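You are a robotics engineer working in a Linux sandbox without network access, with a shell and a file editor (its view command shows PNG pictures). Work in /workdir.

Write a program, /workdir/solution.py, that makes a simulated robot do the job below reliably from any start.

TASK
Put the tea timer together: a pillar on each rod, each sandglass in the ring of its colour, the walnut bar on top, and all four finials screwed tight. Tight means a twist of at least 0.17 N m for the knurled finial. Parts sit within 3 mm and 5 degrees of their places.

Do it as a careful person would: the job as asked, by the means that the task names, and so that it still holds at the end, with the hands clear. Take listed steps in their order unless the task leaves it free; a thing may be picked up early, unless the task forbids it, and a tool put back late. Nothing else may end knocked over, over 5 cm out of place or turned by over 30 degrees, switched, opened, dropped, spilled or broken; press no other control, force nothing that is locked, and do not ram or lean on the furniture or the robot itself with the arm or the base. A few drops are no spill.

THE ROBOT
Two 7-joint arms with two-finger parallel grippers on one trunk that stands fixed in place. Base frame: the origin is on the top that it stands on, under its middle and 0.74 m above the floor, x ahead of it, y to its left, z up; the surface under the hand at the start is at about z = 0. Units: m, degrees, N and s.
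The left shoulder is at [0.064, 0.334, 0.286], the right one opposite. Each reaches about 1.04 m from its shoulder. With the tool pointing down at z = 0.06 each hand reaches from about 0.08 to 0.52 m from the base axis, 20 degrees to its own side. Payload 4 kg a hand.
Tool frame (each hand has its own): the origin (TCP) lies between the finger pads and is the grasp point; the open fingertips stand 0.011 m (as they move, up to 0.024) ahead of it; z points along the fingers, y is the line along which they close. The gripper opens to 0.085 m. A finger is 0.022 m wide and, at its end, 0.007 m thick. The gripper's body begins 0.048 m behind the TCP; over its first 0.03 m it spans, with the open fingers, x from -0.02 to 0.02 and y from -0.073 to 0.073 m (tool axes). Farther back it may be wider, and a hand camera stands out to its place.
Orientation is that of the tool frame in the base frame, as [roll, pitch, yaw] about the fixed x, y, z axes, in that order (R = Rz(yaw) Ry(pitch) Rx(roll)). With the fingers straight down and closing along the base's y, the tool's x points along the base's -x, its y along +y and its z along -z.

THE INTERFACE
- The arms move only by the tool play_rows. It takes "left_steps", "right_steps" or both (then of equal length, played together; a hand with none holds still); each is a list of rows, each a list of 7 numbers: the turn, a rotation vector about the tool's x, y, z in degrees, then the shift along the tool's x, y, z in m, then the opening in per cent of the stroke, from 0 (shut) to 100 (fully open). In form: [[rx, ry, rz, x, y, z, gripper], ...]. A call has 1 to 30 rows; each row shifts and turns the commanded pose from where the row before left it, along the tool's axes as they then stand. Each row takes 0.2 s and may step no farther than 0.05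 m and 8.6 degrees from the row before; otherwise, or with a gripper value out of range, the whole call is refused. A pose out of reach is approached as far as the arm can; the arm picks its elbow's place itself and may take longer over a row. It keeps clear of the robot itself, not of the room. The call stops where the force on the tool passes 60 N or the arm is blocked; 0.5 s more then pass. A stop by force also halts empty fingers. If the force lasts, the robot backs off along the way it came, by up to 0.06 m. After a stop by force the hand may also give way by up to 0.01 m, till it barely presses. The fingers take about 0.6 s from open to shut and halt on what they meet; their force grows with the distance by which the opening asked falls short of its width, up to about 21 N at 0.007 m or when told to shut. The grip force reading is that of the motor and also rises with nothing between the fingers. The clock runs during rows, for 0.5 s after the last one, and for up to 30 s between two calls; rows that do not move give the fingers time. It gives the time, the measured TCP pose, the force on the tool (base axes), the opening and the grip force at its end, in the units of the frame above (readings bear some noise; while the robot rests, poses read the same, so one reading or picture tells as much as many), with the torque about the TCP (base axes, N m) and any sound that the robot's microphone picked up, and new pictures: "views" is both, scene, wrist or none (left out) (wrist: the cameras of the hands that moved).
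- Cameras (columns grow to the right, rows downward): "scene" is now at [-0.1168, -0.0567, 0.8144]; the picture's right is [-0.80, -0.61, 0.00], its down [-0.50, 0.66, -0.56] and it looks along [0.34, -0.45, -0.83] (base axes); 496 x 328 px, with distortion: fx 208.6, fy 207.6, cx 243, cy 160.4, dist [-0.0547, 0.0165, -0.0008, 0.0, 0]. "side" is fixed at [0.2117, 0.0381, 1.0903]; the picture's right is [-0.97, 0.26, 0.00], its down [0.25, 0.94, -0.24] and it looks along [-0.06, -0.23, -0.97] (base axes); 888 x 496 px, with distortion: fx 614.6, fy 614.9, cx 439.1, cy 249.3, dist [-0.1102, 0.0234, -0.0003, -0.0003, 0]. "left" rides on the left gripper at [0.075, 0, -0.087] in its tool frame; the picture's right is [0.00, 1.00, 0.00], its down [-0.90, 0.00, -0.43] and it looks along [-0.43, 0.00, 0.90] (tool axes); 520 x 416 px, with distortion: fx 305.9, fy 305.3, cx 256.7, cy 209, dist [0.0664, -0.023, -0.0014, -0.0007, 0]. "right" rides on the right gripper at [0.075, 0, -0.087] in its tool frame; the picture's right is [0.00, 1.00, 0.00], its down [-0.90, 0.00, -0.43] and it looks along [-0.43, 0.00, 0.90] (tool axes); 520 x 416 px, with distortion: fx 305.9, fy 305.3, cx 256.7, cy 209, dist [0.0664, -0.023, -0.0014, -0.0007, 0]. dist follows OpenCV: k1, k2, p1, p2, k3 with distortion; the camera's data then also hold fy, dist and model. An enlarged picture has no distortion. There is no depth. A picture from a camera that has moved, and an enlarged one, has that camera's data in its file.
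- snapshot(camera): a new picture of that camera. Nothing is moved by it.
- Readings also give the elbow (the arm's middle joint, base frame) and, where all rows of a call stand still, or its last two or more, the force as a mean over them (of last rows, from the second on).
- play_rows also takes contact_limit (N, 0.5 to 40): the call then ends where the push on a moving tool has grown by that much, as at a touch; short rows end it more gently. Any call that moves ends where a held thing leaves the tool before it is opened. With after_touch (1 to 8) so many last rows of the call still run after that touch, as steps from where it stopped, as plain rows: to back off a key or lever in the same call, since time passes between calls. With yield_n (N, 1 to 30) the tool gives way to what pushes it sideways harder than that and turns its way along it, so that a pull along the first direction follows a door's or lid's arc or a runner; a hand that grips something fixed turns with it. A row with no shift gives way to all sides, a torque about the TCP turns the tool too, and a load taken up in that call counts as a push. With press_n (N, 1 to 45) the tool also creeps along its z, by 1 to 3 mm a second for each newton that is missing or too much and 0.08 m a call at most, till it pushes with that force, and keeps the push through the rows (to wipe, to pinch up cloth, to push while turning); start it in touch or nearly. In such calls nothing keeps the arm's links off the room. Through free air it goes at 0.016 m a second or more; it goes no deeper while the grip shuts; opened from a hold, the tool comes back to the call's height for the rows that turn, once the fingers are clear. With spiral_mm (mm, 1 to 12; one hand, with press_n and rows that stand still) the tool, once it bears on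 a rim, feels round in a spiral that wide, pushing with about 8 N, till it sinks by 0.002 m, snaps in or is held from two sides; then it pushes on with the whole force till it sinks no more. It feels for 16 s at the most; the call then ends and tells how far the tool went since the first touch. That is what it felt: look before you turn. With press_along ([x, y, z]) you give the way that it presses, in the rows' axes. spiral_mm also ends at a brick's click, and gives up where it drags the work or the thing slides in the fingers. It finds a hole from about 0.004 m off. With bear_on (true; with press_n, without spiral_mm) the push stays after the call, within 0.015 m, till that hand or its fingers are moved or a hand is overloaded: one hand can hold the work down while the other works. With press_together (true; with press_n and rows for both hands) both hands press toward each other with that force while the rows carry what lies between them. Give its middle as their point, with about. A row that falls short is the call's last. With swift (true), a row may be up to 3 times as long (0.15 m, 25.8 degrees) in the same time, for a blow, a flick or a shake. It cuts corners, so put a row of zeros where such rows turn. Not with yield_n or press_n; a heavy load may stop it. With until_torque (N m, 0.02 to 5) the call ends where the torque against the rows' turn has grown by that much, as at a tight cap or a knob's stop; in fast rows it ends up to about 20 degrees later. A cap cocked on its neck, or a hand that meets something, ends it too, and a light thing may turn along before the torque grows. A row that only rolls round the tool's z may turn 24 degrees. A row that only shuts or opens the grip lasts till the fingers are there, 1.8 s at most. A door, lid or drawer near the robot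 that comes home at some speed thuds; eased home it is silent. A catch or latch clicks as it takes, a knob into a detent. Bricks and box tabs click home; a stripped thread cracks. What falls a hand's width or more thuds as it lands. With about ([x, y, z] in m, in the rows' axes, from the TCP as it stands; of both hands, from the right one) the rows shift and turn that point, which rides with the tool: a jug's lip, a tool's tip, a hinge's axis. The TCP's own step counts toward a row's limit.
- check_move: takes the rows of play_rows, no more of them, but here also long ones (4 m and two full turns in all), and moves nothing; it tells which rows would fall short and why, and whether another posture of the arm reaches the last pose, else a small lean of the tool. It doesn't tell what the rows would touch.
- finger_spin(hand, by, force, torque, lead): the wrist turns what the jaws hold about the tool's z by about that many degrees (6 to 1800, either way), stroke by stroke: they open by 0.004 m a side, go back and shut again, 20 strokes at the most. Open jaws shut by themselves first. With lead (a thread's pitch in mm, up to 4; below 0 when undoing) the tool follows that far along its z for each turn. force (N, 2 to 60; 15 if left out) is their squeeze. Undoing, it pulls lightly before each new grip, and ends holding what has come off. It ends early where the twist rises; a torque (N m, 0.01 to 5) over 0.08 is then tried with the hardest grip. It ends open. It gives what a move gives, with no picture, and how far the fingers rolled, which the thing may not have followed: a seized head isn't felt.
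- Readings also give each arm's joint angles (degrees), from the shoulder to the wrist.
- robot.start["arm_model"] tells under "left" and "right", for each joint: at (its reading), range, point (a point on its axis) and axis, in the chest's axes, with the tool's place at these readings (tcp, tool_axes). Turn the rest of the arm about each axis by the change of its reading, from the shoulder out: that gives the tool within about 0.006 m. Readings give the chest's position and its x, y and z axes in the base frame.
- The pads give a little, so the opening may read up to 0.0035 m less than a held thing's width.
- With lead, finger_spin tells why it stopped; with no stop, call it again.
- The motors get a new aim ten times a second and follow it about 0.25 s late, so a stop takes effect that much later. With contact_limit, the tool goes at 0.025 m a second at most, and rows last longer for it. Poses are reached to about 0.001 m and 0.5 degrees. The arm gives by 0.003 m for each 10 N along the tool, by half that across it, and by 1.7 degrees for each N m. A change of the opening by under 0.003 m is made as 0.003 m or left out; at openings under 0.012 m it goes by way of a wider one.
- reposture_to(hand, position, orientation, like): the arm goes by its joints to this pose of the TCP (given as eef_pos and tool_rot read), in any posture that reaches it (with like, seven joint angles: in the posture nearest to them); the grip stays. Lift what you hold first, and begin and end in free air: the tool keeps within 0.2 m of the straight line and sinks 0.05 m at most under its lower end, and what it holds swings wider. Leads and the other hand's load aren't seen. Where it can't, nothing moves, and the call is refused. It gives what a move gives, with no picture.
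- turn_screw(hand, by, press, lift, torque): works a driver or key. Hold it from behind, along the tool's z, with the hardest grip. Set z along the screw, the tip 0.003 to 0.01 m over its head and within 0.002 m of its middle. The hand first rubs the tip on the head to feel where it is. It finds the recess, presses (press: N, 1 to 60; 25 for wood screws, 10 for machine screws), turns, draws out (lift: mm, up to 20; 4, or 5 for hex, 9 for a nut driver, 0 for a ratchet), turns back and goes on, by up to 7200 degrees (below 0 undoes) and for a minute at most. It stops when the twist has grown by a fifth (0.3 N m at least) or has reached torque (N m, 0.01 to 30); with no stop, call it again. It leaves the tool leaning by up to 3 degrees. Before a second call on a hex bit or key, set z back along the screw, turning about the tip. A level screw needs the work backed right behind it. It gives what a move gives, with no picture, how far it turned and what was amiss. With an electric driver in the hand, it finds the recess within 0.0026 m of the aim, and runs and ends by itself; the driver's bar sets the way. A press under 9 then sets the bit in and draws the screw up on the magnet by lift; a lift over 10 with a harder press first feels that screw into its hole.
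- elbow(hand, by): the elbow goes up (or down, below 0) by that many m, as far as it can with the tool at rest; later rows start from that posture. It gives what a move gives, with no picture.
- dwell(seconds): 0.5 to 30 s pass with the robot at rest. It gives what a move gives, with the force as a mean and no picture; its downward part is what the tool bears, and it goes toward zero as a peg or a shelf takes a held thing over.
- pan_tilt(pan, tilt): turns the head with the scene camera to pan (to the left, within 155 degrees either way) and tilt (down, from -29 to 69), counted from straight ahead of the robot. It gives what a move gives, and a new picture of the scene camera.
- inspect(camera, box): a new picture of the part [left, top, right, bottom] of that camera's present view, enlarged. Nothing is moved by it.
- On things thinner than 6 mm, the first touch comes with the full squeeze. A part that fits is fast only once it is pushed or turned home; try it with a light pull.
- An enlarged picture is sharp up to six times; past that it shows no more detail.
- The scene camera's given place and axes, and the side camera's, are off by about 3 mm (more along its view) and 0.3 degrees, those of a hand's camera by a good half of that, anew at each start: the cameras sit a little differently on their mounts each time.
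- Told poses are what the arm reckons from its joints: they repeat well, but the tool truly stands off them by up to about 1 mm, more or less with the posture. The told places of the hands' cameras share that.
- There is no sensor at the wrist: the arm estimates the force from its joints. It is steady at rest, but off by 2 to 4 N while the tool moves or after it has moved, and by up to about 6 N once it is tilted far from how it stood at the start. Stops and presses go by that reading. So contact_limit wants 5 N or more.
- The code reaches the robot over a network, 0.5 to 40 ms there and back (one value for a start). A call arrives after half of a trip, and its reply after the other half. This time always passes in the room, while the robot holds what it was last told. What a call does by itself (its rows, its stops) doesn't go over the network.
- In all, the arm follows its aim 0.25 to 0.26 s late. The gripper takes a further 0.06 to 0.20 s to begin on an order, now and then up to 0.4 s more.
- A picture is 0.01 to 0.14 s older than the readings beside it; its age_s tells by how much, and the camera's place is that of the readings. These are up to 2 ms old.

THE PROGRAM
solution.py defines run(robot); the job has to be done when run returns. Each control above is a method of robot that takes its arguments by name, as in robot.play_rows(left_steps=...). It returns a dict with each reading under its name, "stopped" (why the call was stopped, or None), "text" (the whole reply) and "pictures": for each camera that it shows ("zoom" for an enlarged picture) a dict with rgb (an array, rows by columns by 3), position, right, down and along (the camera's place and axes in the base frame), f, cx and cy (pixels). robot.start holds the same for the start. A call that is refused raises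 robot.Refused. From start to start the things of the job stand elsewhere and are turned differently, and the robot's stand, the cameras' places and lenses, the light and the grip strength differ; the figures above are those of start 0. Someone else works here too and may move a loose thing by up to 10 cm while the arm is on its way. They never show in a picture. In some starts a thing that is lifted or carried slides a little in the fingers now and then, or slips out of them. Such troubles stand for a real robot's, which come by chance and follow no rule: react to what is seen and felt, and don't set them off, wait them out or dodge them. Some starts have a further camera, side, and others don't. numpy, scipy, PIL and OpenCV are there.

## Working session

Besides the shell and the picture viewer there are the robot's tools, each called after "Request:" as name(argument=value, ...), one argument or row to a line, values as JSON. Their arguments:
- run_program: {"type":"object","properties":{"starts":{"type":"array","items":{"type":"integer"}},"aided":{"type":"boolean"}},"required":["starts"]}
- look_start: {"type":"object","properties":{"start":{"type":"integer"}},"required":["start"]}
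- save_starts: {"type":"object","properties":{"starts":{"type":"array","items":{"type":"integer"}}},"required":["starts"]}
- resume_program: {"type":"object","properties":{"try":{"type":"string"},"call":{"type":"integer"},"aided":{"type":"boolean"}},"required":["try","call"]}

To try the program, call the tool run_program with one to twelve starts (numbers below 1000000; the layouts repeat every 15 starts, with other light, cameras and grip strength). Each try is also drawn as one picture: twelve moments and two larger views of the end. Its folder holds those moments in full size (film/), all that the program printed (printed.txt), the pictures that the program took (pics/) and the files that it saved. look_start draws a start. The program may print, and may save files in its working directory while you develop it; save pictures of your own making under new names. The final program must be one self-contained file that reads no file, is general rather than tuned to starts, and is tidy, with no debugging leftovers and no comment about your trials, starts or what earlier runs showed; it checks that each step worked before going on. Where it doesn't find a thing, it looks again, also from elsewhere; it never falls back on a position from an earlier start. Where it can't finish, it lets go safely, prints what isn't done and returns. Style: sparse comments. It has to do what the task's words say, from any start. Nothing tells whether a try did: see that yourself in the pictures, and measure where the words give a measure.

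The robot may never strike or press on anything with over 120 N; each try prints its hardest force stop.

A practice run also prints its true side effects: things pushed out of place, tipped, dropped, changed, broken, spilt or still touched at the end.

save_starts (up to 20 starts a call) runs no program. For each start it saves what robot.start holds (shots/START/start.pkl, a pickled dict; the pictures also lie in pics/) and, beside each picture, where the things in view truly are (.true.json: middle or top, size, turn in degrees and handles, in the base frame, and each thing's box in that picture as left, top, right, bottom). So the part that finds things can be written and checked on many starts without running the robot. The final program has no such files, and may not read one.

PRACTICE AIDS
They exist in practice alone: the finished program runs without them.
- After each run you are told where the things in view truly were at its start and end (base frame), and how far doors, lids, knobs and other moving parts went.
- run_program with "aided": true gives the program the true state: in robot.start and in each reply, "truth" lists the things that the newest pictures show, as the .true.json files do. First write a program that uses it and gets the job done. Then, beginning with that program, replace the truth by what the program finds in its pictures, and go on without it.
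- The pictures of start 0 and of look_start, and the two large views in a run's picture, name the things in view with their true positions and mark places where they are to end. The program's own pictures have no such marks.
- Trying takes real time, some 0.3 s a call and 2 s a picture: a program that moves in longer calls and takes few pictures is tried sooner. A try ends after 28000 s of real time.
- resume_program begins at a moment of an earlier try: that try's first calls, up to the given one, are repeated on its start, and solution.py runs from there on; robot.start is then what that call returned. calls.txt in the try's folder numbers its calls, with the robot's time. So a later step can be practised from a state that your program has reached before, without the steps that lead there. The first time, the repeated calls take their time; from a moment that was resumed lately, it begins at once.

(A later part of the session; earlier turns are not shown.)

Request:
run_program(
  starts=[1],
  aided=true,
)

```text
start 1: the program ran to its end; ended at 367 s after 342 calls; force stops 0; side effects: none; picture: runs/012_start1/film.png
truly, at the start (base frame, m): brass pillar middle [0.087, 0.185, 0.055], turned -90.0 degrees; brass pillar middle [0.145, 0.185, 0.055], turned -90.0 degrees; brass pillar middle [0.203, 0.185, 0.055], turned -90.0 degrees; brass pillar middle [0.261, 0.185, 0.055], turned -90.0 degrees; green sandglass middle [0.141, 0.377, 0.048], turned -95.0 degrees; yellow sandglass middle [0.014, 0.196, 0.048], turned -106.0 degrees; red sandglass middle [0.219, 0.341, 0.048], turned -82.0 degrees; walnut top bar middle [0.313, -0.286, 0.021], turned -92.0 degrees; knurled finial middle [-0.023, -0.102, 0.013], turned -72.0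 degrees; knurled finial middle [0.01, -0.25, 0.013], turned -108.0 degrees; knurled finial middle [0.169, -0.198, 0.013], turned -84.0 degrees; knurled finial middle [0.246, -0.142, 0.013], turned -127.0 degrees; marble timer base middle [0.16, 0.005, 0.067], turned -90.0 degrees; pillar holder middle [0.174, 0.185, 0.016], turned -90.0 degrees; teak slat middle [0.335, 0.655, 0.021], turned -90.0 degrees; teak slat middle [0.26, 0.655, 0.021], turned -90.0 degrees
truly, at the end (base frame, m): brass pillar middle [0.087, 0.185, 0.055], turned -90.0 degrees; brass pillar middle [0.145, 0.185, 0.055], turned -90.0 degrees; brass pillar middle [0.203, 0.185, 0.055], turned -90.0 degrees; brass pillar middle [0.261, 0.185, 0.055], turned -90.0 degrees; green sandglass middle [0.141, 0.377, 0.048], turned -95.0 degrees; yellow sandglass middle [0.014, 0.196, 0.048], turned -106.0 degrees; red sandglass middle [0.219, 0.341, 0.048], turned -82.0 degrees; walnut top bar middle [0.313, -0.286, 0.021], turned -92.0 degrees; knurled finial middle [-0.023, -0.102, 0.013], turned -72.0 degrees; knurled finial middle [0.01, -0.25, 0.013], turned -108.0 degrees; knurled finial middle [0.169, -0.198, 0.013], turned -84.0 degrees; knurled finial middle [0.246, -0.142, 0.013], turned -127.0 degrees; bar rest middle [0.313, -0.286, 0.007], turned -92.0 degrees; marble timer base middle [0.16, 0.005, 0.067], turned -90.0 degrees; pillar holder middle [0.174, 0.185, 0.016], turned -90.0 degrees
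left A mean [[1.3, 0.12], [-0.04, 0.05], [0.03, 0.12]] rms [1.52 0.34 0.4 ] max [2.62 0.51 0.65]
left B mean [[1.35, 0.32], [0.02, -0.36], [-0.02, -0.32]] rms [1.68 0.59 0.55] max [2.92 0.86 0.8 ]
left C mean [[1.56, 0.24], [0.26, 0.09], [0.24, 0.02]] rms [1.8  0.61 0.54] max [2.91 0.95 0.97]
left D mean [[1.76, 0.09], [0.22, 0.18], [0.11, 0.14]] rms [1.97 0.64 0.64] max [3.19 1.06 0.98]
right A mean [[-0.35, 0.85], [-0.01, 0.16], [-0.06, 0.2]] rms [1.16 0.36 0.44] max [1.88 0.49 0.62]
right B mean [[-0.49, 0.58], [0.19, -0.13], [-0.02, 0.11]] rms [1.04 0.47 0.53] max [1.67 0.84 0.9 ]
right C mean [[-0.46, 0.74], [-0.27, 0.07], [-0.18, 0.02]] rms [1.18 0.58 0.67] max [1.9  0.88 0.97]
right D mean [[-0.69, 0.75], [0.08, 0.15], [-0.14, 0.16]] rms [1.16 0.54 0.55] max [1.62 1.03 1.41]
```

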